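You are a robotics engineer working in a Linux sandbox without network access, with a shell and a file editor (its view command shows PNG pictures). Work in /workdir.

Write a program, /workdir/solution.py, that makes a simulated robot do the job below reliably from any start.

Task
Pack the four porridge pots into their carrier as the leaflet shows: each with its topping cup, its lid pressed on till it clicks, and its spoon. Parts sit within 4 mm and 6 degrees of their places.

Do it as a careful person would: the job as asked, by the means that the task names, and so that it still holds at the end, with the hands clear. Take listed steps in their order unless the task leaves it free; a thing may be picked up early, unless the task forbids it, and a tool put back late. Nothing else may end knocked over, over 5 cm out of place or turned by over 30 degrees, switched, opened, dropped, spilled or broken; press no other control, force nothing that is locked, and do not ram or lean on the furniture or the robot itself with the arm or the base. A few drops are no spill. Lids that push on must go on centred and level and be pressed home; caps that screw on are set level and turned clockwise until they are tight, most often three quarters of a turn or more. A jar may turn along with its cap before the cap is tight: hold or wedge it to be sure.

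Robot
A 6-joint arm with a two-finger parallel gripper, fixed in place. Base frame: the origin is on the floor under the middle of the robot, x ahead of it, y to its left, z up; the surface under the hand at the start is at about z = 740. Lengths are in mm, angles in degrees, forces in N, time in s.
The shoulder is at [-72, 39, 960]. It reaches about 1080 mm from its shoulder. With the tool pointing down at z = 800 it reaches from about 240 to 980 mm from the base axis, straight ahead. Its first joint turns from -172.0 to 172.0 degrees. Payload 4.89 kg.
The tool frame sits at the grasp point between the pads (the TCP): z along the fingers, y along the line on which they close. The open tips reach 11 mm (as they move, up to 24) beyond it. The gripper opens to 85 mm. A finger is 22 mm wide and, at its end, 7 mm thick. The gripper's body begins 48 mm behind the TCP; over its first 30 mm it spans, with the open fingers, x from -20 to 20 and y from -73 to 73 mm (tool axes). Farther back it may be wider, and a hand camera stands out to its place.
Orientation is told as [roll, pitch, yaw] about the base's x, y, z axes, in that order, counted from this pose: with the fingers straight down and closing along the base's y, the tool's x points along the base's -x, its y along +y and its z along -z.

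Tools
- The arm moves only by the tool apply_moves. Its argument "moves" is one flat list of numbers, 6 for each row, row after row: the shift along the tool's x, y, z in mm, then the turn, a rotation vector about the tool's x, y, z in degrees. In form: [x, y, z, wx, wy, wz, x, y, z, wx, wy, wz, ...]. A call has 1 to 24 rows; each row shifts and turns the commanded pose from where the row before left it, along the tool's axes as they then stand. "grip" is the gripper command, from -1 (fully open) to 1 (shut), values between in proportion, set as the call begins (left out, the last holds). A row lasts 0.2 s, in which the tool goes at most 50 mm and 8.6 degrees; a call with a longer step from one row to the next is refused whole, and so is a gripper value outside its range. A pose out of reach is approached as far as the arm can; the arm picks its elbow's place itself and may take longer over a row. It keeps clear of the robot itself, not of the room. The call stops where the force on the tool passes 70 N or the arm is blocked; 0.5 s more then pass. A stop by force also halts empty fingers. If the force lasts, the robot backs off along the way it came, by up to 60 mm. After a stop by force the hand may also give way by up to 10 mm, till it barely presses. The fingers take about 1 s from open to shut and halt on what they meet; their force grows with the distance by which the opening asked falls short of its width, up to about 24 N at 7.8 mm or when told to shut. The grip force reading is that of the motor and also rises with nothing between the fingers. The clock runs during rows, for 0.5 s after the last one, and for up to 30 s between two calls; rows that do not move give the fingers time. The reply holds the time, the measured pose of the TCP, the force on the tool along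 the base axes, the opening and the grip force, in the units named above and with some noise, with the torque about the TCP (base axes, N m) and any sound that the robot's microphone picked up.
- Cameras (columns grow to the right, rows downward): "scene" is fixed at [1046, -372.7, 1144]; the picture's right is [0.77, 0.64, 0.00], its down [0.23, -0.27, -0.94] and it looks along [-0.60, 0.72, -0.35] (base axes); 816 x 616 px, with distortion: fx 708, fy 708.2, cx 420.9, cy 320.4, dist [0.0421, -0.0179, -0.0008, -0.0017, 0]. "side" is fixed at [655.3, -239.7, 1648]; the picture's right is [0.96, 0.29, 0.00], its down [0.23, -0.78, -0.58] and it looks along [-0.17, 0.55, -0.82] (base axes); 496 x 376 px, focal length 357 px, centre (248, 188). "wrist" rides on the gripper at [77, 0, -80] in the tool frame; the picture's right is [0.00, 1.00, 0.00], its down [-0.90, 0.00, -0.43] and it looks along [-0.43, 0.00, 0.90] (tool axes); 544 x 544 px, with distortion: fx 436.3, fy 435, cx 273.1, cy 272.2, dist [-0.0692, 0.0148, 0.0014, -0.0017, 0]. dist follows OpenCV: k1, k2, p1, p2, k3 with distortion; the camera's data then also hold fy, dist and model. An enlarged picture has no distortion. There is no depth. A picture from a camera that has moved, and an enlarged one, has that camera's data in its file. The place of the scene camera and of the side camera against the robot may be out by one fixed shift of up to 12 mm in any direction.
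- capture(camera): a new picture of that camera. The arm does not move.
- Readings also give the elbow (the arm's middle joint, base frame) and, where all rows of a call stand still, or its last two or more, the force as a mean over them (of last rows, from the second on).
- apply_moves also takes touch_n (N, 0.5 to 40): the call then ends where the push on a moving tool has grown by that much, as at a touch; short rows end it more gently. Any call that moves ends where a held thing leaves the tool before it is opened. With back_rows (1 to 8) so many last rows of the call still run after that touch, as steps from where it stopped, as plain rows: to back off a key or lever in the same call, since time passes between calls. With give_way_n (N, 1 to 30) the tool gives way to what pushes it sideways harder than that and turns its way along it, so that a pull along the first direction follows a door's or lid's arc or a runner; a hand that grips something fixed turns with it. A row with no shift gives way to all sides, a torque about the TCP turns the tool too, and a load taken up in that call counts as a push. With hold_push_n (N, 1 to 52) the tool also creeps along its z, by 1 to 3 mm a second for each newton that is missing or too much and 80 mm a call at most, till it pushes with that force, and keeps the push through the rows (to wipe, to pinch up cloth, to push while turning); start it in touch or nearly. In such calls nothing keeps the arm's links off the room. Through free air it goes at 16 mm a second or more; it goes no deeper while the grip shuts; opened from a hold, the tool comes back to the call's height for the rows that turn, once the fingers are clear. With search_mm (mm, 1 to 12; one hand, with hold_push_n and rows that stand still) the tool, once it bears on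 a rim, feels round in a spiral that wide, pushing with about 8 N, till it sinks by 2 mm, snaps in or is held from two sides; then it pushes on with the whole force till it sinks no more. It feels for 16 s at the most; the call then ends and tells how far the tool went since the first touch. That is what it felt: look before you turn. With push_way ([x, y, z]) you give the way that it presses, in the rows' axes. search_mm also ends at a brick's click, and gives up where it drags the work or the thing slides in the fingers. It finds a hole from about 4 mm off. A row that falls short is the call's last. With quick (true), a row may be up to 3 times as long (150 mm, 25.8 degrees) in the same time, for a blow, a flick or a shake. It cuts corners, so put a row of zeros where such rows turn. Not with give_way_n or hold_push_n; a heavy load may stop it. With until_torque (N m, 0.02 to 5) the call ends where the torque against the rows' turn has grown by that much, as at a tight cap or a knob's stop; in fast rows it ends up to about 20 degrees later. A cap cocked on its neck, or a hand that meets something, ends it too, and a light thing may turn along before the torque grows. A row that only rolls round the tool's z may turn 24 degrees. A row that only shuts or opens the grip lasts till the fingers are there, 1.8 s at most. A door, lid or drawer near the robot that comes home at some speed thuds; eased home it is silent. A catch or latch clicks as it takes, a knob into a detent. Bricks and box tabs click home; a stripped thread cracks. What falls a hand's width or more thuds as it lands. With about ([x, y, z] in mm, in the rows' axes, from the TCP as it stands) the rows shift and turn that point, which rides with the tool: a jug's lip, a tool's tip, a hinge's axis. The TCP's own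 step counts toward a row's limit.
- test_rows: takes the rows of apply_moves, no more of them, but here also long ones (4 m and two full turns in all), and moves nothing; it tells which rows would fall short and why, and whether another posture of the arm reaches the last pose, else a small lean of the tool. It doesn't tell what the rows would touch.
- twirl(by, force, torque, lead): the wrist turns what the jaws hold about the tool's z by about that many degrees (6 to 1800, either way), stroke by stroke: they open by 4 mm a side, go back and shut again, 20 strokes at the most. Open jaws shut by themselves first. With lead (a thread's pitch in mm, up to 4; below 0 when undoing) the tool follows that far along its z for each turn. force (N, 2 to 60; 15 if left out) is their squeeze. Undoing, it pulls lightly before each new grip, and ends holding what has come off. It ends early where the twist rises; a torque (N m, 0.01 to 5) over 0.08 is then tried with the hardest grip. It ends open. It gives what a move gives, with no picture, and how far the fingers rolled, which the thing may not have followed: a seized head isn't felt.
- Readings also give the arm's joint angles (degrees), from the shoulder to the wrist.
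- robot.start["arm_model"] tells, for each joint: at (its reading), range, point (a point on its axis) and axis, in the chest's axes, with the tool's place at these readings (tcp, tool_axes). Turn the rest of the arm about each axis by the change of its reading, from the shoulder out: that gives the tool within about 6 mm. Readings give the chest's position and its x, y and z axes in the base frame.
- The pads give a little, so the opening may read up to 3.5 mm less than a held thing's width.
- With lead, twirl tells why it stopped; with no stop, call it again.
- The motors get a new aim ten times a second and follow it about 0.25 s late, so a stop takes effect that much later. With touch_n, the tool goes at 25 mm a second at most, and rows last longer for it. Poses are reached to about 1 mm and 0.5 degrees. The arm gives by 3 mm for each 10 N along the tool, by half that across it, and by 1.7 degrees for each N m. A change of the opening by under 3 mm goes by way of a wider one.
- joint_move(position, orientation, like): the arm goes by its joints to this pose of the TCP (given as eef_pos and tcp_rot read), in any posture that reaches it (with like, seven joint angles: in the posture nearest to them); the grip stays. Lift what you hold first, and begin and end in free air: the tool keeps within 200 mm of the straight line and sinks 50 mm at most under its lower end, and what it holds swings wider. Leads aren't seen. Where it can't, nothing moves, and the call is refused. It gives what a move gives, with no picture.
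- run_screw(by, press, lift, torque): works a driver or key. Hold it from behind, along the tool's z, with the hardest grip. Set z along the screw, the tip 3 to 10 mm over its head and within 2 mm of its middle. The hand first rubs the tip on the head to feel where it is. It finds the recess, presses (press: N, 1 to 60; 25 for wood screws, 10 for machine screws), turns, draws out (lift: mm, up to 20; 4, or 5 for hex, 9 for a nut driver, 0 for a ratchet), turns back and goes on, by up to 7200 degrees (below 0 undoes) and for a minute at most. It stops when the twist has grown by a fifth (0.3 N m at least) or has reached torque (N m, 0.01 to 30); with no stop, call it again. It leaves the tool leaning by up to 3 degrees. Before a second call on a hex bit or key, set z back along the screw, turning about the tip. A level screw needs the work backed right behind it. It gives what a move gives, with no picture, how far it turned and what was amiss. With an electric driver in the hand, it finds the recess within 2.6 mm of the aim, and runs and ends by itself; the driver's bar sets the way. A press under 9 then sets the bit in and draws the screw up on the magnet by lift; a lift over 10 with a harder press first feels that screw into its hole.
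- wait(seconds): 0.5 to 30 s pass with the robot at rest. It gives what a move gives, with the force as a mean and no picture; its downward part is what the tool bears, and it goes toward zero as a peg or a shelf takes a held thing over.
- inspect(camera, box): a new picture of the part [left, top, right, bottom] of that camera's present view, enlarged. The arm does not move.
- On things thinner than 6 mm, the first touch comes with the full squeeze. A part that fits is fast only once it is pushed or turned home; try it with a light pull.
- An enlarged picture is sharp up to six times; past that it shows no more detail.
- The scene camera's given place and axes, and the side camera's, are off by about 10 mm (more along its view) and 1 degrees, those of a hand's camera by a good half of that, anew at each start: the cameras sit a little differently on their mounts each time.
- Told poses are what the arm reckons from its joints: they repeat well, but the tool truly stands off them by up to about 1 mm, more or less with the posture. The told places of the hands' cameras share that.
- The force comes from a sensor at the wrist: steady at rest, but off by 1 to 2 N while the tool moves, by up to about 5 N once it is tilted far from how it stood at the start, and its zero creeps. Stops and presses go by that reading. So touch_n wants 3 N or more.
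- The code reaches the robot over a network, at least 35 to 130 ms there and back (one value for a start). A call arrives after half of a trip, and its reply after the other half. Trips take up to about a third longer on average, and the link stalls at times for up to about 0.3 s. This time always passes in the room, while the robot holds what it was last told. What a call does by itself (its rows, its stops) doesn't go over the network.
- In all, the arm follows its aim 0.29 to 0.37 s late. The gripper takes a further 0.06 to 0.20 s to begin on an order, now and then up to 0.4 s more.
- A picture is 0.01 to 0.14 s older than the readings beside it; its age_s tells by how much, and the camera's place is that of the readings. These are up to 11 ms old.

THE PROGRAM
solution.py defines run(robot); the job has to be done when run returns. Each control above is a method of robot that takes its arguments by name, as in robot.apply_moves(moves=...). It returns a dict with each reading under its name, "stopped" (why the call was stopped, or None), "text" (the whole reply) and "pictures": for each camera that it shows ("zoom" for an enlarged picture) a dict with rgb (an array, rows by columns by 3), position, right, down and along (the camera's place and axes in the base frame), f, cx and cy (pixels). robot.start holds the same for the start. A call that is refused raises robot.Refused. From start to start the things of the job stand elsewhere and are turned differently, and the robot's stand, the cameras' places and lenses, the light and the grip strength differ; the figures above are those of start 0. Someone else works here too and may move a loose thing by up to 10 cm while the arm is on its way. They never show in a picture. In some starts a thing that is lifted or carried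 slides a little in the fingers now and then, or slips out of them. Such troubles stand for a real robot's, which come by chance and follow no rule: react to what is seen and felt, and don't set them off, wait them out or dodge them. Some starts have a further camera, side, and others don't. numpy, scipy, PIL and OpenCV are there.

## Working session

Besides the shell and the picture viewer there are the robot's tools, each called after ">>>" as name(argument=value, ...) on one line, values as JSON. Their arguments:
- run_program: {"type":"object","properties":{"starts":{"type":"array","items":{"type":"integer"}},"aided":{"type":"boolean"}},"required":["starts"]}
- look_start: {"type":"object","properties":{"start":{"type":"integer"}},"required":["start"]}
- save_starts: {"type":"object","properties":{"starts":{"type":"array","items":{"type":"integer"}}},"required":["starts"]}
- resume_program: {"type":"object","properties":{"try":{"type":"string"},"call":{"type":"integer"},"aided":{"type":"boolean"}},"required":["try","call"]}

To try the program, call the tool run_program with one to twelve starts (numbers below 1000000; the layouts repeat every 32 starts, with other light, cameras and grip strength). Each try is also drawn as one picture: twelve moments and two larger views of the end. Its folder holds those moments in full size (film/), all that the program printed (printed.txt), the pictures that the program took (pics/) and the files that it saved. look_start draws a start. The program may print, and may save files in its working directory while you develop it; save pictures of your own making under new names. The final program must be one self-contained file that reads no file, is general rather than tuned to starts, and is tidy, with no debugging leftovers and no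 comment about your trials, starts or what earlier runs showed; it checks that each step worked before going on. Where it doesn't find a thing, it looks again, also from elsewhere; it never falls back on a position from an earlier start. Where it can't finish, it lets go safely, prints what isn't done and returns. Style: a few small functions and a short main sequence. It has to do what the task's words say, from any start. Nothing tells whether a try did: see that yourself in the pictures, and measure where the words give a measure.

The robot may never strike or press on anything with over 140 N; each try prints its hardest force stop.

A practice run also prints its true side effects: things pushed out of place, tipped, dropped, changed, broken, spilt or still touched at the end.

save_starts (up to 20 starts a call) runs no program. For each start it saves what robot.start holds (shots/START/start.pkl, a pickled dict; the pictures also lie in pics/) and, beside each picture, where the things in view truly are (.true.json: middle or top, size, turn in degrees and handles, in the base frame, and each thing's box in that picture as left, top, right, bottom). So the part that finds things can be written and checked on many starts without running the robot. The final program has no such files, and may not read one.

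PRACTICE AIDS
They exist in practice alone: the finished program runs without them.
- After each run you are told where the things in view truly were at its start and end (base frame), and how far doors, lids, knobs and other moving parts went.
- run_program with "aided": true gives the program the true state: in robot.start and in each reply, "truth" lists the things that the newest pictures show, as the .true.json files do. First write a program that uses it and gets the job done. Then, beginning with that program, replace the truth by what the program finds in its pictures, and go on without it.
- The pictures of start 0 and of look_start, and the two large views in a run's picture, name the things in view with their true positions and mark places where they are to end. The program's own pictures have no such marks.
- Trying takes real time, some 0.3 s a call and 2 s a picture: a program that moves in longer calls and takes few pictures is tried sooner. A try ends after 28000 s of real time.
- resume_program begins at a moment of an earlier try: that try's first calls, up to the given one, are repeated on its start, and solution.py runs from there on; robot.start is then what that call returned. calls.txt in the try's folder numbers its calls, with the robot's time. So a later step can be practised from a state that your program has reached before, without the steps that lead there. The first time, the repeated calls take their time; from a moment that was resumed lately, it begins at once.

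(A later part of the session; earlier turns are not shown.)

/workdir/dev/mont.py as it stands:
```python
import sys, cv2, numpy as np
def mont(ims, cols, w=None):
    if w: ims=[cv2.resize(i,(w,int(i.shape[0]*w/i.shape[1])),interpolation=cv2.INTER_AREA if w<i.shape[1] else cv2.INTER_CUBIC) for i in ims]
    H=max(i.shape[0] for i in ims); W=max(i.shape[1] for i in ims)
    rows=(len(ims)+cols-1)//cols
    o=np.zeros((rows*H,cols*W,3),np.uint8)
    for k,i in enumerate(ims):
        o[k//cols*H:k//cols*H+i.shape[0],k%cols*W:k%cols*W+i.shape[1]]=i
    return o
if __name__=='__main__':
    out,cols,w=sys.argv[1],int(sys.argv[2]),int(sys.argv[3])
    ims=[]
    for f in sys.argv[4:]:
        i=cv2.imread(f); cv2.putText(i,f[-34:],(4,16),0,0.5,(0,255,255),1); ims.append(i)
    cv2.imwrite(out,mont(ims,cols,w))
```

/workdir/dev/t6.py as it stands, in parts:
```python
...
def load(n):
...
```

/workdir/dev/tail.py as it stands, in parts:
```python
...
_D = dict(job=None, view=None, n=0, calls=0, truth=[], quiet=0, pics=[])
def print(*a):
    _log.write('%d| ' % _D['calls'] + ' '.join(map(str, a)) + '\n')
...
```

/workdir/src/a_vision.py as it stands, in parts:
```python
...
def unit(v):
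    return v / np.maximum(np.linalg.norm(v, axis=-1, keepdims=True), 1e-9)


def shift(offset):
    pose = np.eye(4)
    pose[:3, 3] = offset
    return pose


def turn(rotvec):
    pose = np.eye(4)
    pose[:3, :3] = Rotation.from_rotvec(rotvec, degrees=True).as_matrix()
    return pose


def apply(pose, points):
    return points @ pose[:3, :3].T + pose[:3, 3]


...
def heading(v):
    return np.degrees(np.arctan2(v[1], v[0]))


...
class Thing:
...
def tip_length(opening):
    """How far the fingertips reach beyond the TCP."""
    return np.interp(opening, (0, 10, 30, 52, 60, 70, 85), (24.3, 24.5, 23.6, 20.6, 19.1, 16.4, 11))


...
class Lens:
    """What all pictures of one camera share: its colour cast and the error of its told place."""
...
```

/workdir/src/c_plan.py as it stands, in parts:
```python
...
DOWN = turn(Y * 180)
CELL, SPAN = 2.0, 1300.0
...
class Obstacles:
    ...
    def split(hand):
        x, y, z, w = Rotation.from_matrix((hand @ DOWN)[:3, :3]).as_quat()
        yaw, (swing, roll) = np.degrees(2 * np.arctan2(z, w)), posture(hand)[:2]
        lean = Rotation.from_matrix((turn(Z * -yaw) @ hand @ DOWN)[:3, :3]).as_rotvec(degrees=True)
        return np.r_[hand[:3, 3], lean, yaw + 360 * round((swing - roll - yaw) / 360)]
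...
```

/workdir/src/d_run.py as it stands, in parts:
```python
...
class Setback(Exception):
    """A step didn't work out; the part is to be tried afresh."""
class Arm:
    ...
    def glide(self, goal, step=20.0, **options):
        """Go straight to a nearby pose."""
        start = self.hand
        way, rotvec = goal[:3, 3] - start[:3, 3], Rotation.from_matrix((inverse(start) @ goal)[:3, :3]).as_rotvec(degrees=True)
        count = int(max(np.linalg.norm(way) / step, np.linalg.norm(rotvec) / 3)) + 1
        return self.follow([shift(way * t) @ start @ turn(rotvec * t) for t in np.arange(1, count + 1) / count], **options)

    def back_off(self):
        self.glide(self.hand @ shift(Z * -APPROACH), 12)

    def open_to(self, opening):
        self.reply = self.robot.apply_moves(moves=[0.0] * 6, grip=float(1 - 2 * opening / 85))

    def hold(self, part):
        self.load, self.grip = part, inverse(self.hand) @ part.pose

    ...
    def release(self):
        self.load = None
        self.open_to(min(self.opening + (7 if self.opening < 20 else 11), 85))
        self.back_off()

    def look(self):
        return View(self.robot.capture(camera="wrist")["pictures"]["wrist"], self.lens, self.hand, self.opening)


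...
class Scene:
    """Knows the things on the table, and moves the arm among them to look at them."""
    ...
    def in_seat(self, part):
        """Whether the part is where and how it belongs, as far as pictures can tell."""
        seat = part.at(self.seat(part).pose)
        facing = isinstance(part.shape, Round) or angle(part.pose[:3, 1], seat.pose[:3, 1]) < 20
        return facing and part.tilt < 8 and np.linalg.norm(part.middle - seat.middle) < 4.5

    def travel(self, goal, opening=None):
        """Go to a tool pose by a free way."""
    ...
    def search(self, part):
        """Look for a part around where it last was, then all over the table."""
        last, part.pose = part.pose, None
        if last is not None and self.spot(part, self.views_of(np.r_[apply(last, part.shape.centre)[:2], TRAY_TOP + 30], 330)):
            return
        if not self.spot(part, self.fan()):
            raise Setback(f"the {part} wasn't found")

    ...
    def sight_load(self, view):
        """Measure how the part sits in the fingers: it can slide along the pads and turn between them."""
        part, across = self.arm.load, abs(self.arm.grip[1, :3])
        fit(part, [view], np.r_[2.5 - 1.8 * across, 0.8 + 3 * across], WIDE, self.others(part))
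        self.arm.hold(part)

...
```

```bash
cd /workdir && for n in 18 19; do echo == $n; grep -E "SETBACK|END|CRASH|INJECT|stopped|plan \w+ spoon|spot \w+ spoon|check_seat \w+ spoon" runs/020_start$n/log.txt | tail -n +5 | cut -c1-130 | uniq -f1 | head -48; done
```

```text
== 18
232| plan red spoon lean 0 w 6 slant 0/0 roll -74/-81 stretch 554/596 to carrier tilt 0 cpu 0.2
241| INJECT red spoon [352.1 627.4 838.3]
244| SETBACK the red spoon slipped out of the fingers
250| spot red spoon [351.7 625.4 804.5] tilt 5 ERR [-0.3 -2.6  1.5] tilt 5/4 cpu 0.9
252| plan yellow spoon lean 0 w 6 slant 0/0 roll -65/-88 stretch 605/574 to carrier tilt 0 cpu 0.2
260| INJECT yellow spoon [390.2 580.6 905.5]
263| SETBACK the yellow spoon slipped out of the fingers
269| spot yellow spoon [257.9 576.  741.6] tilt 92 ERR [-0.1 -1.  -1.4] tilt 92/90 cpu 5.2
271| SETBACK the yellow spoon can't be reached
277| spot yellow spoon [257.6 575.7 741.5] tilt 92 ERR [-0.4 -1.3 -1.5] tilt 92/90 cpu 4.0
279| SETBACK the yellow spoon can't be reached
285| spot yellow spoon [257.9 575.6 741.5] tilt 92 ERR [-0.1 -1.4 -1.5] tilt 92/90 cpu 4.4
287| SETBACK the yellow spoon can't be reached
287| plan green spoon lean 0 w 6 slant 0/0 roll 66/85 stretch 455/560 to carrier tilt 0 cpu 0.2
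296| INJECT green spoon [499.6 393.  904.4]
299| SETBACK the green spoon slipped out of the fingers
305| spot green spoon [575.4 355.1 752.8] tilt 88 ERR [-0.6 -1.9  0.8] tilt 88/89 cpu 10.0
307| plan green spoon lean 60 w 10 slant 28/60 roll -19/20 stretch 648/466 to holder tilt 0 cpu 4.8
313|    mv {'grip': 1.0} [584.9, 368.0, 780.7] F [-1.9, 1.9, 1.1] w 0.0 stopped in row 1: the held thing left the tool; the comman
315| SETBACK the grip on the green spoon failed
321| spot green spoon [586.4 344.3 754.7] tilt 86 ERR [-0.6 -1.7  2.7] tilt 86/89 cpu 12.5
323| plan green spoon lean 45 w 10 slant 41/45 roll -7/-28 stretch 727/256 to holder tilt 0 cpu 5.3
331| SETBACK the grip on the green spoon failed
337| spot green spoon [586.2 344.3 755.2] tilt 86 ERR [-0.8 -1.7  3.2] tilt 86/89 cpu 11.8
339| plan green spoon lean 45 w 10 slant 41/45 roll -7/-28 stretch 726/256 to holder tilt 0 cpu 7.1
347| SETBACK the grip on the green spoon failed
347| plan blue spoon lean 0 w 6 slant 0/0 roll 54/78 stretch 487/555 to carrier tilt 0 cpu 0.4
355| INJECT blue spoon [519.2 462.2 838.6]
358| SETBACK the blue spoon slipped out of the fingers
364| spot blue spoon [574.3 439.6 745.6] tilt 89 ERR [-0.7 -1.4  1.6] tilt 89/89 cpu 3.3
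366| SETBACK the blue spoon can't be reached
372| spot blue spoon [574.3 439.3 745.4] tilt 89 ERR [-0.7 -1.7  1.4] tilt 89/89 cpu 3.0
374| SETBACK the blue spoon can't be reached
380| spot blue spoon [574.3 439.6 745.6] tilt 89 ERR [-0.7 -1.4  1.6] tilt 89/89 cpu 2.9
382| SETBACK the blue spoon can't be reached
382| SETBACK the yellow spoon can't be reached
388| spot yellow spoon [257.6 575.6 741.6] tilt 91 ERR [-0.4 -1.4 -1.4] tilt 91/90 cpu 7.0
390| SETBACK the yellow spoon can't be reached
396| spot yellow spoon [257.6 575.7 741.6] tilt 91 ERR [-0.4 -1.3 -1.4] tilt 91/90 cpu 6.2
398| SETBACK the yellow spoon can't be reached
404| spot yellow spoon [257.7 575.9 741.3] tilt 92 ERR [-0.3 -1.1 -1.7] tilt 92/90 cpu 5.6
406| SETBACK the yellow spoon can't be reached
406| plan green spoon lean 60 w 10 slant 26/60 roll -10/-39 stretch 651/291 to holder tilt 0 cpu 6.2
413| SETBACK the grip on the green spoon failed
419| spot green spoon [586.4 344.3 754.3] tilt 86 ERR [-0.6 -1.7  2.3] tilt 86/89 cpu 12.7
421| plan green spoon lean 60 w 10 slant 26/60 roll -11/-39 stretch 650/291 to holder tilt 0 cpu 6.5
429| SETBACK the grip on the green spoon failed
435| spot green spoon [586.2 344.3 754.6] tilt 86 ERR [-0.8 -1.7  2.6] tilt 86/89 cpu 13.0
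== 19
211| plan red spoon lean 0 w 6 slant 0/0 roll -69/-79 stretch 599/657 to carrier tilt 0 cpu 0.2
219| INJECT red spoon [285.9 675.6 903.4]
222| SETBACK the red spoon slipped out of the fingers
228| spot red spoon [212.8 669.3 804.9] tilt 10 ERR [-1.2  0.3  0.9] tilt 10/10 cpu 0.8
230| plan red spoon lean 0 w 6 slant 10/0 roll -71/-79 stretch 540/657 to carrier tilt 0 cpu 0.2
244| check_seat red spoon True off [0.3 0.8 0. ] tilt 0.3 cpu 0.1
244| plan yellow spoon lean 0 w 6 slant 0/0 roll -62/-85 stretch 653/632 to carrier tilt 0 cpu 0.3
252| INJECT yellow spoon [447.5 617.5 837.6]
255| SETBACK the yellow spoon slipped out of the fingers
261| spot yellow spoon [443.2 617.2 804.5] tilt 6 ERR [-0.8  0.2  1.5] tilt 6/6 cpu 1.0
263| plan yellow spoon lean 0 w 6 slant 6/0 roll -83/-85 stretch 612/632 to carrier tilt 0 cpu 0.2
278| check_seat yellow spoon True off [1.6 2.  0.2] tilt 3.0 cpu 0.1
278| plan green spoon lean 0 w 6 slant 0/0 roll -110/-92 stretch 514/616 to carrier tilt 0 cpu 0.2
286| INJECT green spoon [500.9 559.7 837.3]
289| SETBACK the green spoon slipped out of the fingers
295| spot green spoon [456.2 509.7 741.8] tilt 90 ERR [ 0.2  0.7 -1.2] tilt 90/90 cpu 4.4
297| plan green spoon lean 45 w 10 slant 45/45 roll -18/-11 stretch 366/733 to holder tilt 0 cpu 5.5
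304| SETBACK the grip on the green spoon failed
310| spot green spoon [451.4 511.9 740.6] tilt 92 ERR [ 0.4  0.9 -2.4] tilt 92/90 cpu 4.9
312| SETBACK the green spoon can't be reached
318| spot green spoon [451.2 511.7 740.9] tilt 92 ERR [ 0.2  0.7 -2.1] tilt 92/90 cpu 5.1
320| SETBACK the green spoon can't be reached
320| plan blue spoon lean 0 w 6 slant 0/0 roll 62/82 stretch 537/608 to carrier tilt 0 cpu 0.2
328| INJECT blue spoon [632.8 279.7 904.9]
331| SETBACK the blue spoon slipped out of the fingers
337| spot blue spoon [645.5 242.4 804.5] tilt 0 ERR [-0.5 -0.6  0.5] tilt 0/0 cpu 0.5
339| plan blue spoon lean 0 w 6 slant 0/0 roll 60/82 stretch 538/608 to carrier tilt 0 cpu 0.2
353| check_seat blue spoon True off [0.8 0.5 0. ] tilt 1.7 cpu 0.1
353| SETBACK the green spoon can't be reached
359| spot green spoon [451.4 511.9 740.2] tilt 92 ERR [ 0.4  0.9 -2.8] tilt 92/90 cpu 6.1
361| SETBACK the green spoon can't be reached
367| spot green spoon [451.2 511.9 740.4] tilt 92 ERR [ 0.2  0.9 -2.6] tilt 92/90 cpu 6.3
369| SETBACK the green spoon can't be reached
375| spot green spoon [451.4 511.9 740.2] tilt 92 ERR [ 0.4  0.9 -2.8] tilt 92/90 cpu 5.9
377| SETBACK the green spoon can't be reached
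379| END packed 15 cpu 87
```

View /workdir/runs/020_start18/film.png

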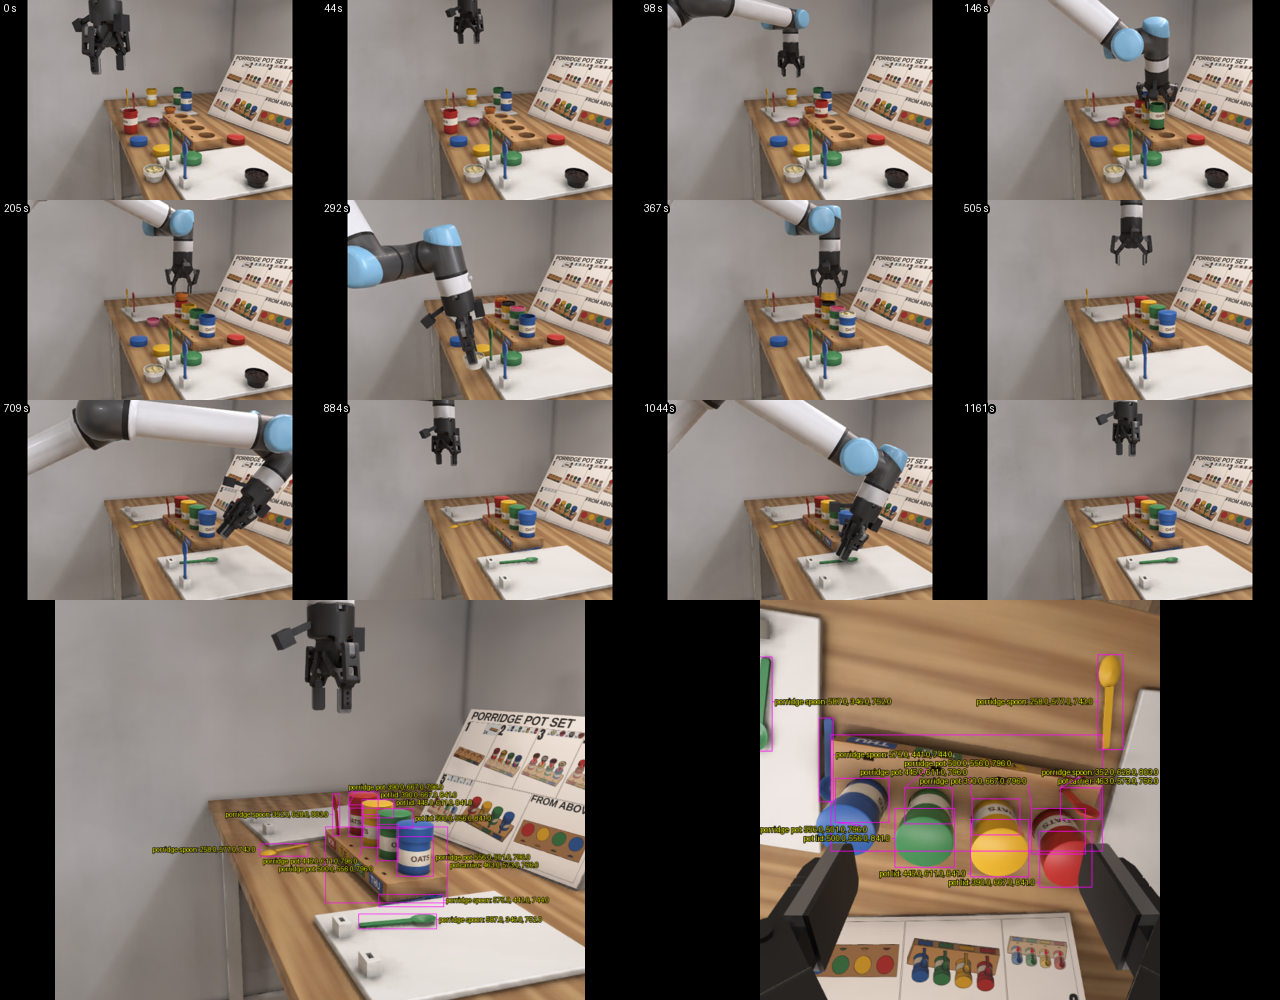

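```bash
cd /workdir && sed -n '378,386p' runs/020_start18/calls.txt | cut -c1-150; sed -n '/^307| plan/,/^315| Set/p' runs/020_start18/log.txt | cut -c1-170; sed -n '/^323| plan/,/^331| Set/p' runs/020_start18/log.txt | cut -c1-170;  cat dev/kin.py
```

```text
378 844.0 s capture
379 849.5 s apply_moves
380 849.6 s capture
381 856.0 s apply_moves
382 856.0 s capture
383 859.6 s apply_moves
384 859.7 s capture
385 863.5 s apply_moves
386 863.6 s capture
307| plan green spoon lean 60 w 10 slant 28/60 roll -19/20 stretch 648/466 to holder tilt 0 cpu 4.8
309|    fit green spoon 4 0.87 by [ 0.1  0.2 -0.4] 0.7 ERR [-0.5 -1.7  0.4] tilt 87/89
309|    fit green spoon 1 0.93 by [ 0.   0.1 -0.1] 0.2 ERR [-0.5 -1.6  0.3] tilt 87/89
309| examine green spoon 2.1 cpu 0.1
310|    mv {'touch_n': 5} [584.4, 368.7, 779.9] F [-1.7, 1.9, 1.7] w 25.6
311|    fit green spoon 5 0.88 by [-0.1 -0.2 -1.9] 0.8 ERR [-0.4 -1.7  0.6] tilt 87/89
311|    fit green spoon 1 0.90 by [0.1 0.  0.2] 0.1 ERR [-0.4 -1.6  0.7] tilt 87/89
311| examine green spoon 0.4 cpu 0.2
312|    mv {'touch_n': 5} [584.8, 367.9, 780.8] F [-1.8, 1.6, 1.4] w 25.6
313|    mv {'grip': 1.0} [584.9, 368.0, 780.7] F [-1.9, 1.9, 1.1] w 0.0 stopped in row 1: the held thing left the tool; the commanded pose is now the measured one
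314|    mv {'grip': 0.84} [584.9, 368.0, 780.8] F [-1.7, 2.0, 1.0] w 8.0
315| SETBACK the grip on the green spoon failed
315| Setback: the grip on the green spoon failed.
323| plan green spoon lean 45 w 10 slant 41/45 roll -7/-28 stretch 727/256 to holder tilt 0 cpu 5.3
325|    fit green spoon 4 0.84 by [ 0.1  0.1 -0.3] 0.5 ERR [-0.5 -1.6  2.4] tilt 86/89
325|    fit green spoon 1 0.88 by [0.1 0.1 0.1] 0.1 ERR [-0.4 -1.5  2.6] tilt 86/89
325| examine green spoon 1.6 cpu 0.1
326|    mv {'touch_n': 5} [605.2, 360.5, 782.1] F [-2.0, 1.4, 1.0] w 26.0
327|    fit green spoon 5 0.84 by [-0.4 -0.2 -1.5] 0.5 ERR [-0.5 -1.5  2.5] tilt 86/89
327|    fit green spoon 1 0.87 by [0.  0.2 0.5] 0.3 ERR [-0.5 -1.2  3. ] tilt 86/89
327| examine green spoon 0.3 cpu 0.2
328|    mv {'touch_n': 5} [605.7, 359.5, 782.1] F [-2.4, 0.8, 0.6] w 26.0
329|    mv {'grip': 1.0} [605.7, 359.5, 782.1] F [-2.5, 1.2, 0.5] w 0.0
330|    mv {'grip': 0.84} [605.7, 359.5, 782.1] F [-2.6, 1.1, 0.8] w 8.0
331| SETBACK the grip on the green spoon failed
331| Setback: the grip on the green spoon failed.
"""kinematic test of the planner with random drops: kin.py kind count seed"""
from data import *
import time,collections,os
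cv2.setNumThreads(1)
S=load_src(*ALL); np.set_printoptions(suppress=True,precision=0,linewidth=200)
Z=S.Z
class Arm:
    def __init__(s,hand): s.hand=hand; s.load=None; s.opening=85
    def follow(s,poses,grip=None):
        s.hand=poses[-1]
        if grip is not None: s.opening=(1-grip)*85/2
    hand_for=S.Arm.hand_for
def start_scene(f):
    ns=[l['n'] for l in pickle.load(open(f+'/looks.pkl','rb')) if len(l['things'])>17]
    sc=scene_at(S,f,ns[0]); sc.arm=Arm(sc.arm.hand)
    trays=[t for t in sc.fixtures if t.shape is S.TRAY]
    for t in trays:
        if sum(np.linalg.norm(t.middle-u.middle)<20 for u in trays)<2 and len(trays)>4: sc.fixtures.remove(t)
    return sc
def rest(part,H,rng,n=400):
    """quasi-static settling on the height map"""
    def lift(R):
        P=(part.shape.hull-part.shape.centre)@R.T+c; k=S.cells(P); return (H[k[:,1],k[:,0]]-P[:,2]).max()
    c=part.middle*[1,1,0]; R=part.pose[:3,:3]; z=lift(R)
    for i in range(n):
        R2=S.turn(np.r_[rng.normal(0,4 if i<n*.6 else 1,2),0])[:3,:3]@R; z2=lift(R2)
        if z2<z-1e-3: R,z=R2,z2
    p=np.eye(4); p[:3,:3]=R; p[:3,3]=c+Z*z-R@part.shape.centre; part.pose=p
def simulate(sc,part,rng,log):
    arm=sc.arm
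    for step in range(6):
        g,spin,place=S.plan(sc,part); part.pose=part.pose@spin; h=part.pose@g.tool
        log.append('lean%d>%s/%d'%(S.angle(g.tool[:3,2],-Z),place.host and place.host.shape.name,part.at(place.pose).tilt))
        try: sc.travel(h@S.shift(Z*-S.APPROACH),g.opening)
        except S.Setback: raise S.Setback('no way to part')
        arm.hand=S.shift(Z*35)@h; arm.load,arm.grip,arm.opening=part,S.inverse(g.tool),g.width; part.pose=arm.hand@arm.grip
        try: sc.travel(arm.hand_for(place.pose,place.depth+(65 if part.shape is S.SPOON else 25)))
        except S.Setback: raise S.Setback('no way to place')
        part.pose=place.pose; arm.load=None; arm.hand=place.pose@g.tool@S.shift(Z*-S.APPROACH); arm.opening=g.width+9
        if place.host is sc.seat(part).host: return
        if place.host is None: rest(part,S.Obstacles(sc.ground,sc.others(part)).layers[...,0],rng)
    raise S.Setback('loop')
def advance(sc,part):
    for p in sc.parts[:sc.parts.index(part)]: p.pose=sc.seat(p).pose; sc.packed.append(p)
def top_view(sc,part,k=0.8):
    im=np.full((int(500*k),int(500*k),3),90,np.uint8); c=part.middle
    for t in sorted(sc.others(),key=lambda t:t.hull[:,2].max()+1000*(t is part)):
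        P=(((t.hull-c)[:,:2]*[1,-1]+250)*k).astype(np.int32); v=int(min(255,120+(t.hull[:,2].max()-740)*1.2))
        cv2.fillConvexPoly(im,cv2.convexHull(P),(0,0,255) if t is part else (v,v,v))
    return im
def case(kind,seed,F):
    rng=np.random.default_rng(seed); f=F[rng.integers(len(F))]; sc=start_scene(f)
    part=getattr(sc,kind+'s')[rng.integers(4)]; advance(sc,part)
    H=S.Obstacles(sc.ground,sc.others(part)).layers[...,0]; a,b=part.middle,sc.seat(part).pose[:3,3]
    while True:
        c=a+(b-a)*rng.uniform(.1,1)+np.r_[rng.normal(0,55,2),0]
        tilt=rng.choice({'pot':[0,90,90,90,180],'cup':[0,0,70,180],'lid':[0,0,90,180],'spoon':[90]}[kind])
        R=S.turn(Z*rng.uniform(0,360))@S.turn(S.Y*tilt)@S.turn(Z*rng.choice([90,-90]))
        part.pose=S.shift(c)@R@S.shift(-part.shape.centre); k=S.cells(part.hull)
        if H[k[:,1],k[:,0]].max()<775 and np.hypot(*c[:2])>400: break
    rest(part,H,rng); sc.arm.hand=S.looking_at(part.middle,S.heading(part.middle-S.BASE),330); sc.arm.opening=85
    return f,sc,part,rng
FOLDERS=sorted(glob.glob('/workdir/runs/01[78]_start*'))
if __name__=='__main__':
    kind,count,seed=sys.argv[1],int(sys.argv[2]),int(sys.argv[3]); res=collections.Counter(); tiles=[]; t0=time.time()
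    for s in range(seed,seed+count):
        f,sc,part,rng=case(kind,s,FOLDERS); log=[]; head='%d %s %s tilt %d'%(s,f[-7:],part.middle,part.tilt); im=top_view(sc,part)
        try: simulate(sc,part,rng,log); res['ok%d'%len(log)]+=1
        except S.Setback as e:
            e=str(e)[-16:]; res[e]+=1; print(head,e,*log); cv2.putText(im,head,(2,14),0,.45,(0,255,255)); tiles.append(im)
    print(kind,dict(res),'%.0fs'%(time.time()-t0))
    if tiles:
        tiles=tiles[:12]
        while len(tiles)%4: tiles.append(tiles[0]*0)
        cv2.imwrite('../view/%s.png'%kind,np.vstack([np.hstack(tiles[i:i+4]) for i in range(0,len(tiles),4)]))
```

```bash
cd /workdir && python3 dev/mont.py view/a.png 3 520 runs/020_start18/o3{09,11,27}.jpg runs/020_start18/o{379,285}.jpg runs/020_start19/o301.jpg 2>&1 | tail -3; ls runs/020_start18/o3[0-3]*.jpg runs/020_start18/o37*.jpg runs/020_start18/o28*.jpg runs/020_start19/o30*.jpg | xargs -n1 basename | tr '\n' ' '
```

```text
    if w: ims=[cv2.resize(i,(w,int(i.shape[0]*w/i.shape[1])),interpolation=cv2.INTER_AREA if w<i.shape[1] else cv2.INTER_CUBIC) for i in ims]
                                   ^^^^^^^
AttributeError: 'NoneType' object has no attribute 'shape'
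o281.jpg o283.jpg o285.jpg o287.jpg o289.jpg o301.jpg o303.jpg o305.jpg o307.jpg o309.jpg o311.jpg o317.jpg o319.jpg o321.jpg o323.jpg o325.jpg o327.jpg o333.jpg o335.jpg o337.jpg o339.jpg o370.jpg o372.jpg o374.jpg o376.jpg o378.jpg o301.jpg o306.jpg o308.jpg 
```

```bash
cd /workdir && python3 dev/mont.py view/a.png 3 520 runs/020_start18/o3{09,11,27}.jpg runs/020_start18/o{376,283}.jpg runs/020_start19/o301.jpg 2>&1 | tail -3
```

```text
(no output)
```

View /workdir/view/a.png

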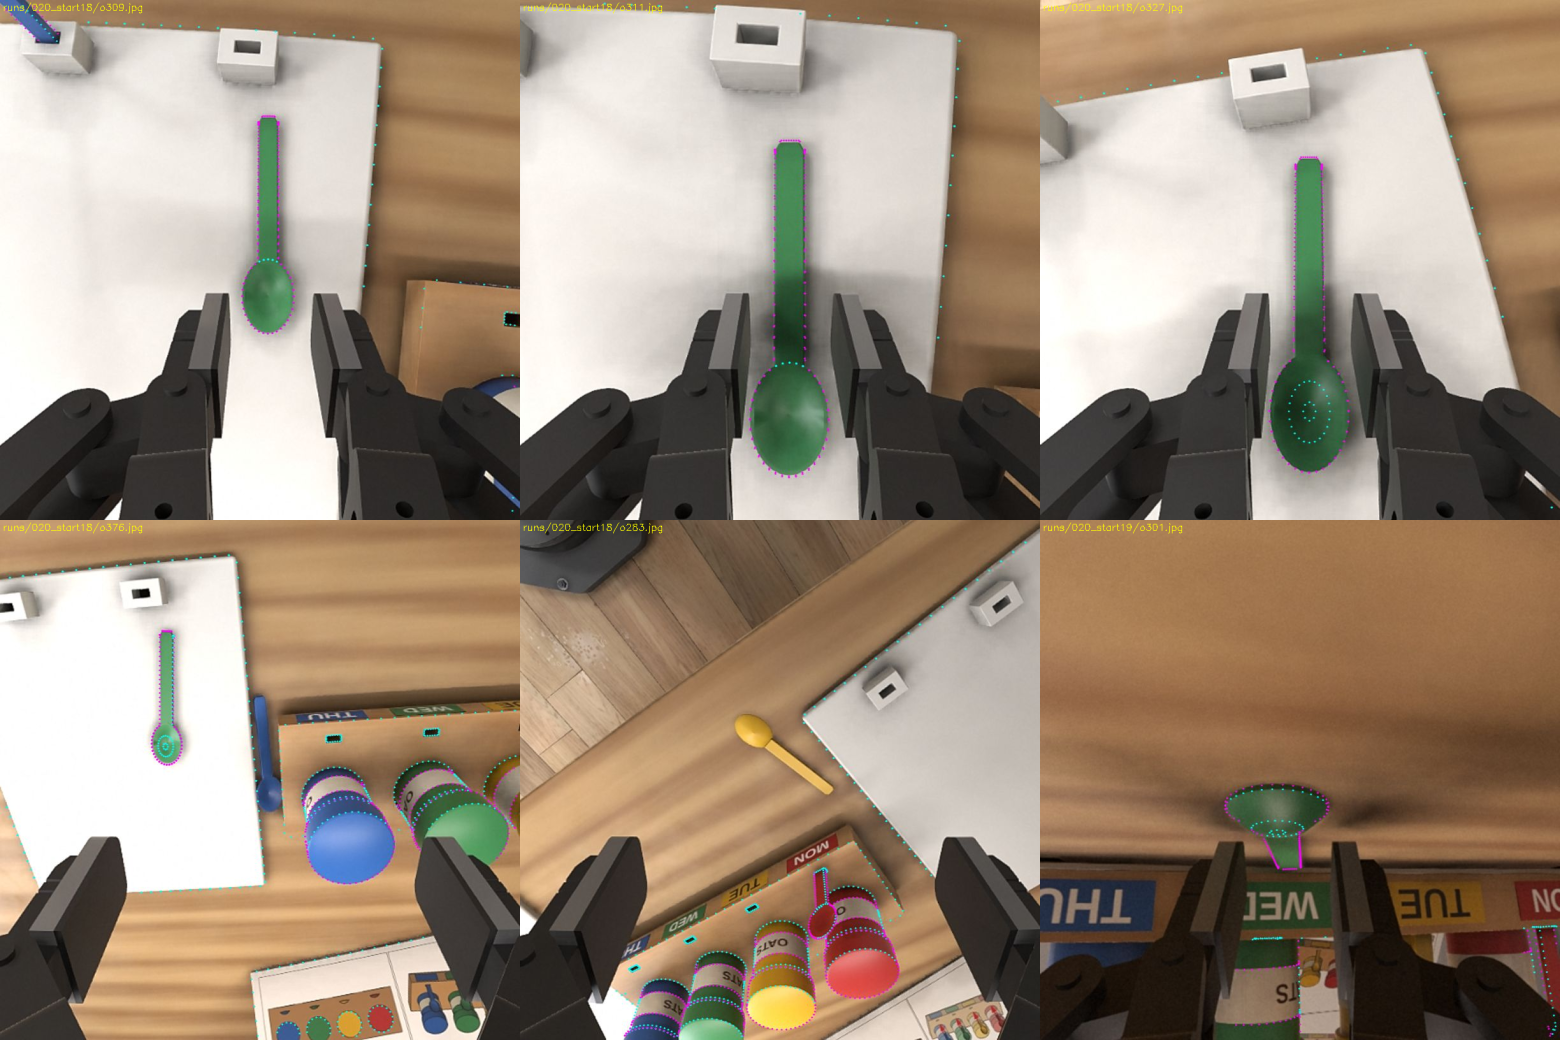

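```bash
cd /workdir && cat > dev/resume.py <<'EOF'

# ---- resume harness
def _restore(s):
    folder, n = _RESUME
    looks = pickle.load(open(f'/workdir/runs/{folder}/looks.pkl', 'rb')); l = [l for l in looks if l['n'] <= n][-1]
    s.arm.lens.tint, s.arm.lens.error = l['tint'], l['error']; _D['calls'] = n
    g = cv2.imread(f'/workdir/runs/{folder}/ground.png', 0)[::-1]; g = np.repeat(np.repeat(g, 2, 0), 2, 1)
    s.ground = np.where(g > 200, 3000, 740).astype(np.int16); names = {str(p): p for p in s.parts}; s.named = names
    for k in [k for k in looks if k['n'] <= n and len(k['things']) > 17]:
        for name, pose in k['things']:
            if name in names: names[name].pose = pose
    for name, pose in l['things']:
        if name == 'None carrier': s.carrier.pose = pose
        elif name not in names: s.fixtures.append(Thing(globals()[name.split()[1].upper()], None, pose))
    s.packed = [p for p in s.parts if p.pose is not None and s.in_seat(p)]
    for p in s.parts:
        if p not in s.packed and (p.pose is None or p.tilt > 30 or str(p) in _LOOK): s.search(p)
    if '_experiment' in globals(): _experiment(s); raise Setback('experiment over')
Scene.survey = _restore
def _ai(s, robot): s.robot, s.reply, s.heard, s.lens, s.load, s.grip = robot, robot.start, '', Lens(np.ones(3)), None, None
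Arm.__init__ = _ai
EOF
cat > dev/build.sh <<'EOF'
#!/bin/sh
# DROP="'spoon','red pot'" SPAN=0,1 TILT=0 drops these parts on purpose; RESUME="'020_start18',382" [LOOK="'red lid'"] [EXP=dev/e.py] for resume_program
cd /workdir; cat src/a_vision.py src/b_find.py src/c_plan.py src/d_run.py > solution.py
if [ "$1" != final ]; then cat dev/tail.py >> solution.py; echo "_DROP, _SPAN, _TILT = [$DROP], (${SPAN:-0,1}), ${TILT:-0}" >> solution.py; fi
if [ -n "$RESUME" ]; then cat dev/resume.py $EXP >> solution.py; echo "_RESUME, _LOOK = ($RESUME), [$LOOK]" >> solution.py; fi
python3 -c "import ast;ast.parse(open('/workdir/solution.py').read())"; wc -l solution.py
EOF
cat > dev/e1.py <<'EOF'
def _flat(place, yaw): return shift(place) @ turn(Z * yaw) @ DOWN @ shift(Z * -tip_length(0))
def _experiment(s):
    arm = s.arm; say = lambda w: print('EXP', w, arm.reply['eef_pos'], arm.reply['ft_force'], arm.opening, arm.reply['stopped'])
    # drag the yellow spoon sideways by pressing on its handle's middle
    p = s.named['yellow spoon']; at = apply(p.pose, Z * 50); yaw = heading(p.pose[:3, 2]) + 180
    s.travel(_flat(at + Z * 40, yaw), 1); arm.look()
    arm.glide(_flat(at - Z * 5, yaw), 2, touch_n=4); say('touch'); arm.look()
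    way = unit(np.r_[1, -1, 0.]) * 50
    arm.glide(shift(way) @ arm.hand, 4, hold_push_n=5); say('dragged'); arm.look()
    arm.back_off(); b = p.middle; s.search(p); print('EXP moved', p.middle - b, 'wanted', way)
    # grip at three slants with depth by touch
    p = s.named['green spoon']
    for lean in (90, 60, 45):
        side = 90 if p.pose[2, 1] < 0 else 270
        best = None
        for spin, sd in product((90, 270), (1, -1)):
            beyond = (-3 - 11 * abs(np.cos(np.radians(lean)))) / np.sin(np.radians(lean))
            h = p.pose @ shift(Z * 56) @ turn(Z * spin) @ turn(Y * lean * sd) @ DOWN @ shift(Z * (beyond - tip_length(10)))
            if h[2, 2] < -.5 and (best is None or h[2, 0] > best[2, 0]): best = h
        s.travel(best @ shift(Z * -80), 20); arm.glide(best, 5, touch_n=5); say('near')
        arm.glide(shift(Z * -12) @ best, 1, touch_n=3); say('touch'); arm.look()
        arm.open_to(0); say('shut'); arm.hold(p); arm.glide(shift(Z * 35) @ arm.hand, 10); say('lifted'); s.sight_load(arm.look())
        arm.glide(shift(Z * -45) @ arm.hand, 2, touch_n=3); say('down'); arm.release(); s.search(p)
    # drag the blue spoon out of its gap
    p = s.named['blue spoon']; at = apply(p.pose, Z * 15); yaw = heading(p.pose[:3, 2]) + 180
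    s.travel(_flat(at + Z * 60, yaw), 1); arm.look()
    arm.glide(_flat(at - Z * 5, yaw), 2, touch_n=4); say('touch'); arm.look()
    way = -unit(p.pose[:3, 2] * (1, 1, 0)) * 70
    arm.glide(shift(way) @ arm.hand, 4, hold_push_n=5); say('dragged'); arm.look()
    arm.back_off(); b = p.middle; s.search(p); print('EXP moved', p.middle - b, 'wanted', way)
EOF
RESUME="'020_start18',382" EXP=dev/e1.py sh dev/build.sh
```

```text
1419 solution.py
```

>>> resume_program(try="020_start18", call=382, aided=true)

```text
start 18: the program ran to its end; ended at 1143 s after 100 calls; force stops 0; side effects: none; picture: runs/021_start18/film.png
truly, at the start (base frame, mm): pot carrier middle [463.0, 573.0, 756.0], turned -45.0 degrees; porridge pot middle [265.0, 487.0, 782.0], turned 65.0 degrees; hazelnut cup middle [297.0, 751.0, 764.0], turned 132.0 degrees; porridge spoon middle [180.0, 641.0, 804.0], turned -39.0 degrees; porridge pot middle [149.0, 843.0, 792.0], turned 32.0 degrees; chocolate cup middle [745.0, 298.0, 764.0], turned -11.0 degrees; porridge spoon middle [102.0, 703.0, 804.0], turned -39.0 degrees; porridge pot middle [255.0, 933.0, 792.0], turned -25.0 degrees; raspberry cup middle [300.0, 594.0, 754.0], turned 122.0 degrees; porridge spoon middle [531.0, 288.0, 804.0], turned -45.0 degrees; porridge pot middle [338.0, 841.0, 792.0], turned -9.0 degrees; banana cup middle [513.0, 226.0, 754.0], turned -64.0 degrees; porridge spoon middle [602.0, 217.0, 804.0], turned -45.0 degrees; pot lid middle [636.0, 566.0, 750.0], turned 28.0 degrees; pot lid middle [460.0, 370.0, 750.0], turned 155.0 degrees; pot lid middle [566.0, 340.0, 760.0], turned 145.0 degrees
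truly, at the end (base frame, mm): pot carrier middle [463.0, 573.0, 756.0], turned -45.0 degrees; porridge pot middle [390.0, 667.0, 796.0], turned 70.0 degrees; hazelnut cup middle [390.0, 668.0, 834.0], turned 127.0 degrees; porridge spoon middle [352.0, 627.0, 803.0], turned -43.0 degrees; porridge pot middle [445.0, 611.0, 796.0], turned 37.0 degrees; chocolate cup middle [445.0, 610.0, 834.0], turned 14.0 degrees; porridge spoon middle [293.0, 543.0, 743.0], turned -28.0 degrees; porridge pot middle [500.0, 556.0, 796.0], turned -40.0 degrees; raspberry cup middle [500.0, 556.0, 834.0], turned 158.0 degrees; porridge spoon middle [580.0, 336.0, 752.0], turned -53.0 degrees; porridge pot middle [556.0, 501.0, 796.0], turned -43.0 degrees; banana cup middle [556.0, 500.0, 834.0], turned 1.0 degrees; porridge spoon middle [568.0, 441.0, 744.0], turned -51.0 degrees; pot lid middle [390.0, 667.0, 841.0], turned -27.0 degrees; pot lid middle [445.0, 611.0, 841.0], turned -70.0 degrees; pot lid middle [500.0, 556.0, 841.0], turned 150.0 degrees
```

```bash
cd /workdir && grep -E "EXP|SETBACK|CRASH|spot|stopped" runs/021_start18/log.txt | cut -c1-190; grep -B3 -A8 "EXP touch" runs/021_start18/log.txt | tail -12 | cut -c1-330
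```

```text
388| spot yellow spoon [257.6 576.  741.1] tilt 91 ERR [-0.4 -1.  -1.9] tilt 91/90 cpu 3.4
394| spot green spoon [586.1 344.2 754.9] tilt 86 ERR [-0.9 -1.8  2.9] tilt 86/89 cpu 8.9
400| spot blue spoon [574.1 439.6 745.6] tilt 90 ERR [-0.9 -1.4  1.6] tilt 90/89 cpu 1.8
403| EXP touch [260.1, 579.6, 767.7] [-1.2, 1.1, 0.2] 0.0 stopped in row 21: the force on the tool changed by as much as was asked; the commanded pose now lies on the row's line, as far alon
405| EXP dragged [295.8, 544.3, 767.7] [-2.4, 1.9, 4.3] 0.0 None
413| spot yellow spoon [292.8 540.9 741.4] tilt 92 ERR [-0.2 -2.1 -1.6] tilt 92/90 cpu 3.5
413| EXP moved [ 35.2 -35.1   0.3] wanted [ 35.4 -35.4   0. ]
416| EXP near [585.9, 344.1, 783.2] [-1.0, 0.8, 0.8] 20.0 None
417| EXP touch [585.2, 344.8, 774.9] [-0.7, 0.4, 0.5] 20.0 stopped in row 11: the force on the tool changed by as much as was asked; the commanded pose now lies on the row's line, as far alo
419| EXP shut [585.2, 344.9, 775.0] [-0.3, 0.5, 0.3] 10.0 None
420| EXP lifted [585.1, 344.9, 809.8] [-1.2, 1.1, -0.2] 10.0 None
423| EXP down [585.5, 345.1, 775.0] [-1.0, 1.3, 0.5] 10.0 None
432| spot green spoon [586.8 344.4 754.4] tilt 86 ERR [-1.2 -1.6  2.4] tilt 86/89 cpu 9.5
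434| EXP near [599.0, 355.3, 785.3] [-2.3, 1.1, 1.2] 20.8 None
435| EXP touch [599.0, 355.2, 776.8] [-2.5, 1.3, 1.3] 20.8 stopped in row 12: the force on the tool changed by as much as was asked; the commanded pose now lies on the row's line, as far alo
437| EXP shut [599.0, 355.2, 776.8] [-2.6, 0.7, 1.3] 10.0 None
438| EXP lifted [598.6, 355.1, 811.5] [-2.2, 1.5, 0.5] 10.0 None
441| EXP down [598.1, 354.6, 776.7] [-1.8, 1.2, 1.2] 10.0 None
449| spot green spoon [585.8 343.6 754.4] tilt 86 ERR [-1.2 -1.4  2.4] tilt 86/89 cpu 10.0
451| EXP near [607.7, 361.3, 784.4] [-2.3, 1.1, 1.9] 20.4 None
452| EXP touch [607.6, 360.0, 775.7] [-2.3, 1.2, 1.8] 20.4 stopped in row 12: the force on the tool changed by as much as was asked; the commanded pose now lies on the row's line, as far alo
454| EXP shut [607.7, 360.1, 775.9] [-1.6, 1.0, 2.2] 10.0 None
455| EXP lifted [607.3, 360.9, 810.6] [-3.1, 1.7, 1.0] 10.0 None
458| EXP down [607.2, 361.1, 775.8] [-2.7, 1.3, 2.4] 10.0 None
466| spot green spoon [588.6 345.8 753.4] tilt 88 ERR [-0.4 -1.2  1.4] tilt 88/89 cpu 11.3
471| EXP touch [546.6, 409.3, 770.9] [-0.9, 0.8, 1.2] 0.0 stopped in row 8: the force on the tool changed by as much as was asked; the commanded pose now lies on the row's line, as far along
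473| EXP dragged [498.5, 359.3, 767.8] [1.4, 4.1, 5.9] 0.0 None
482| spot blue spoon [567.5 440.  746.1] tilt 89 ERR [-0.5 -1.   2.1] tilt 89/89 cpu 3.5
482| EXP moved [-6.7  0.4  0.5] wanted [-48.3 -50.7  -0. ]
482| SETBACK experiment over
466| spot green spoon [588.6 345.8 753.4] tilt 88 ERR [-0.4 -1.2  1.4] tilt 88/89 cpu 11.3
470|    mv {'touch_n': 4} [546.7, 409.3, 781.6] F [-1.0, 1.0, 0.1] w 0.0
471|    mv {'touch_n': 4} [546.6, 409.3, 770.9] F [-0.9, 0.8, 1.2] w 0.0
471| EXP touch [546.6, 409.3, 770.9] [-0.9, 0.8, 1.2] 0.0 stopped in row 8: the force on the tool changed by as much as was asked; the commanded pose now lies on the row's line, as far along as the tool got
473|    mv {'hold_push_n': 5} [498.5, 359.3, 767.8] F [1.4, 4.1, 5.9] w 0.0
473| EXP dragged [498.5, 359.3, 767.8] [1.4, 4.1, 5.9] 0.0 None
482| spot blue spoon [567.5 440.  746.1] tilt 89 ERR [-0.5 -1.   2.1] tilt 89/89 cpu 3.5
482| EXP moved [-6.7  0.4  0.5] wanted [-48.3 -50.7  -0. ]
482| SETBACK experiment over
482| Setback: experiment over.
482| Not done: the yellow spoon isn't packed.
482| Not done: the green spoon isn't packed.
```

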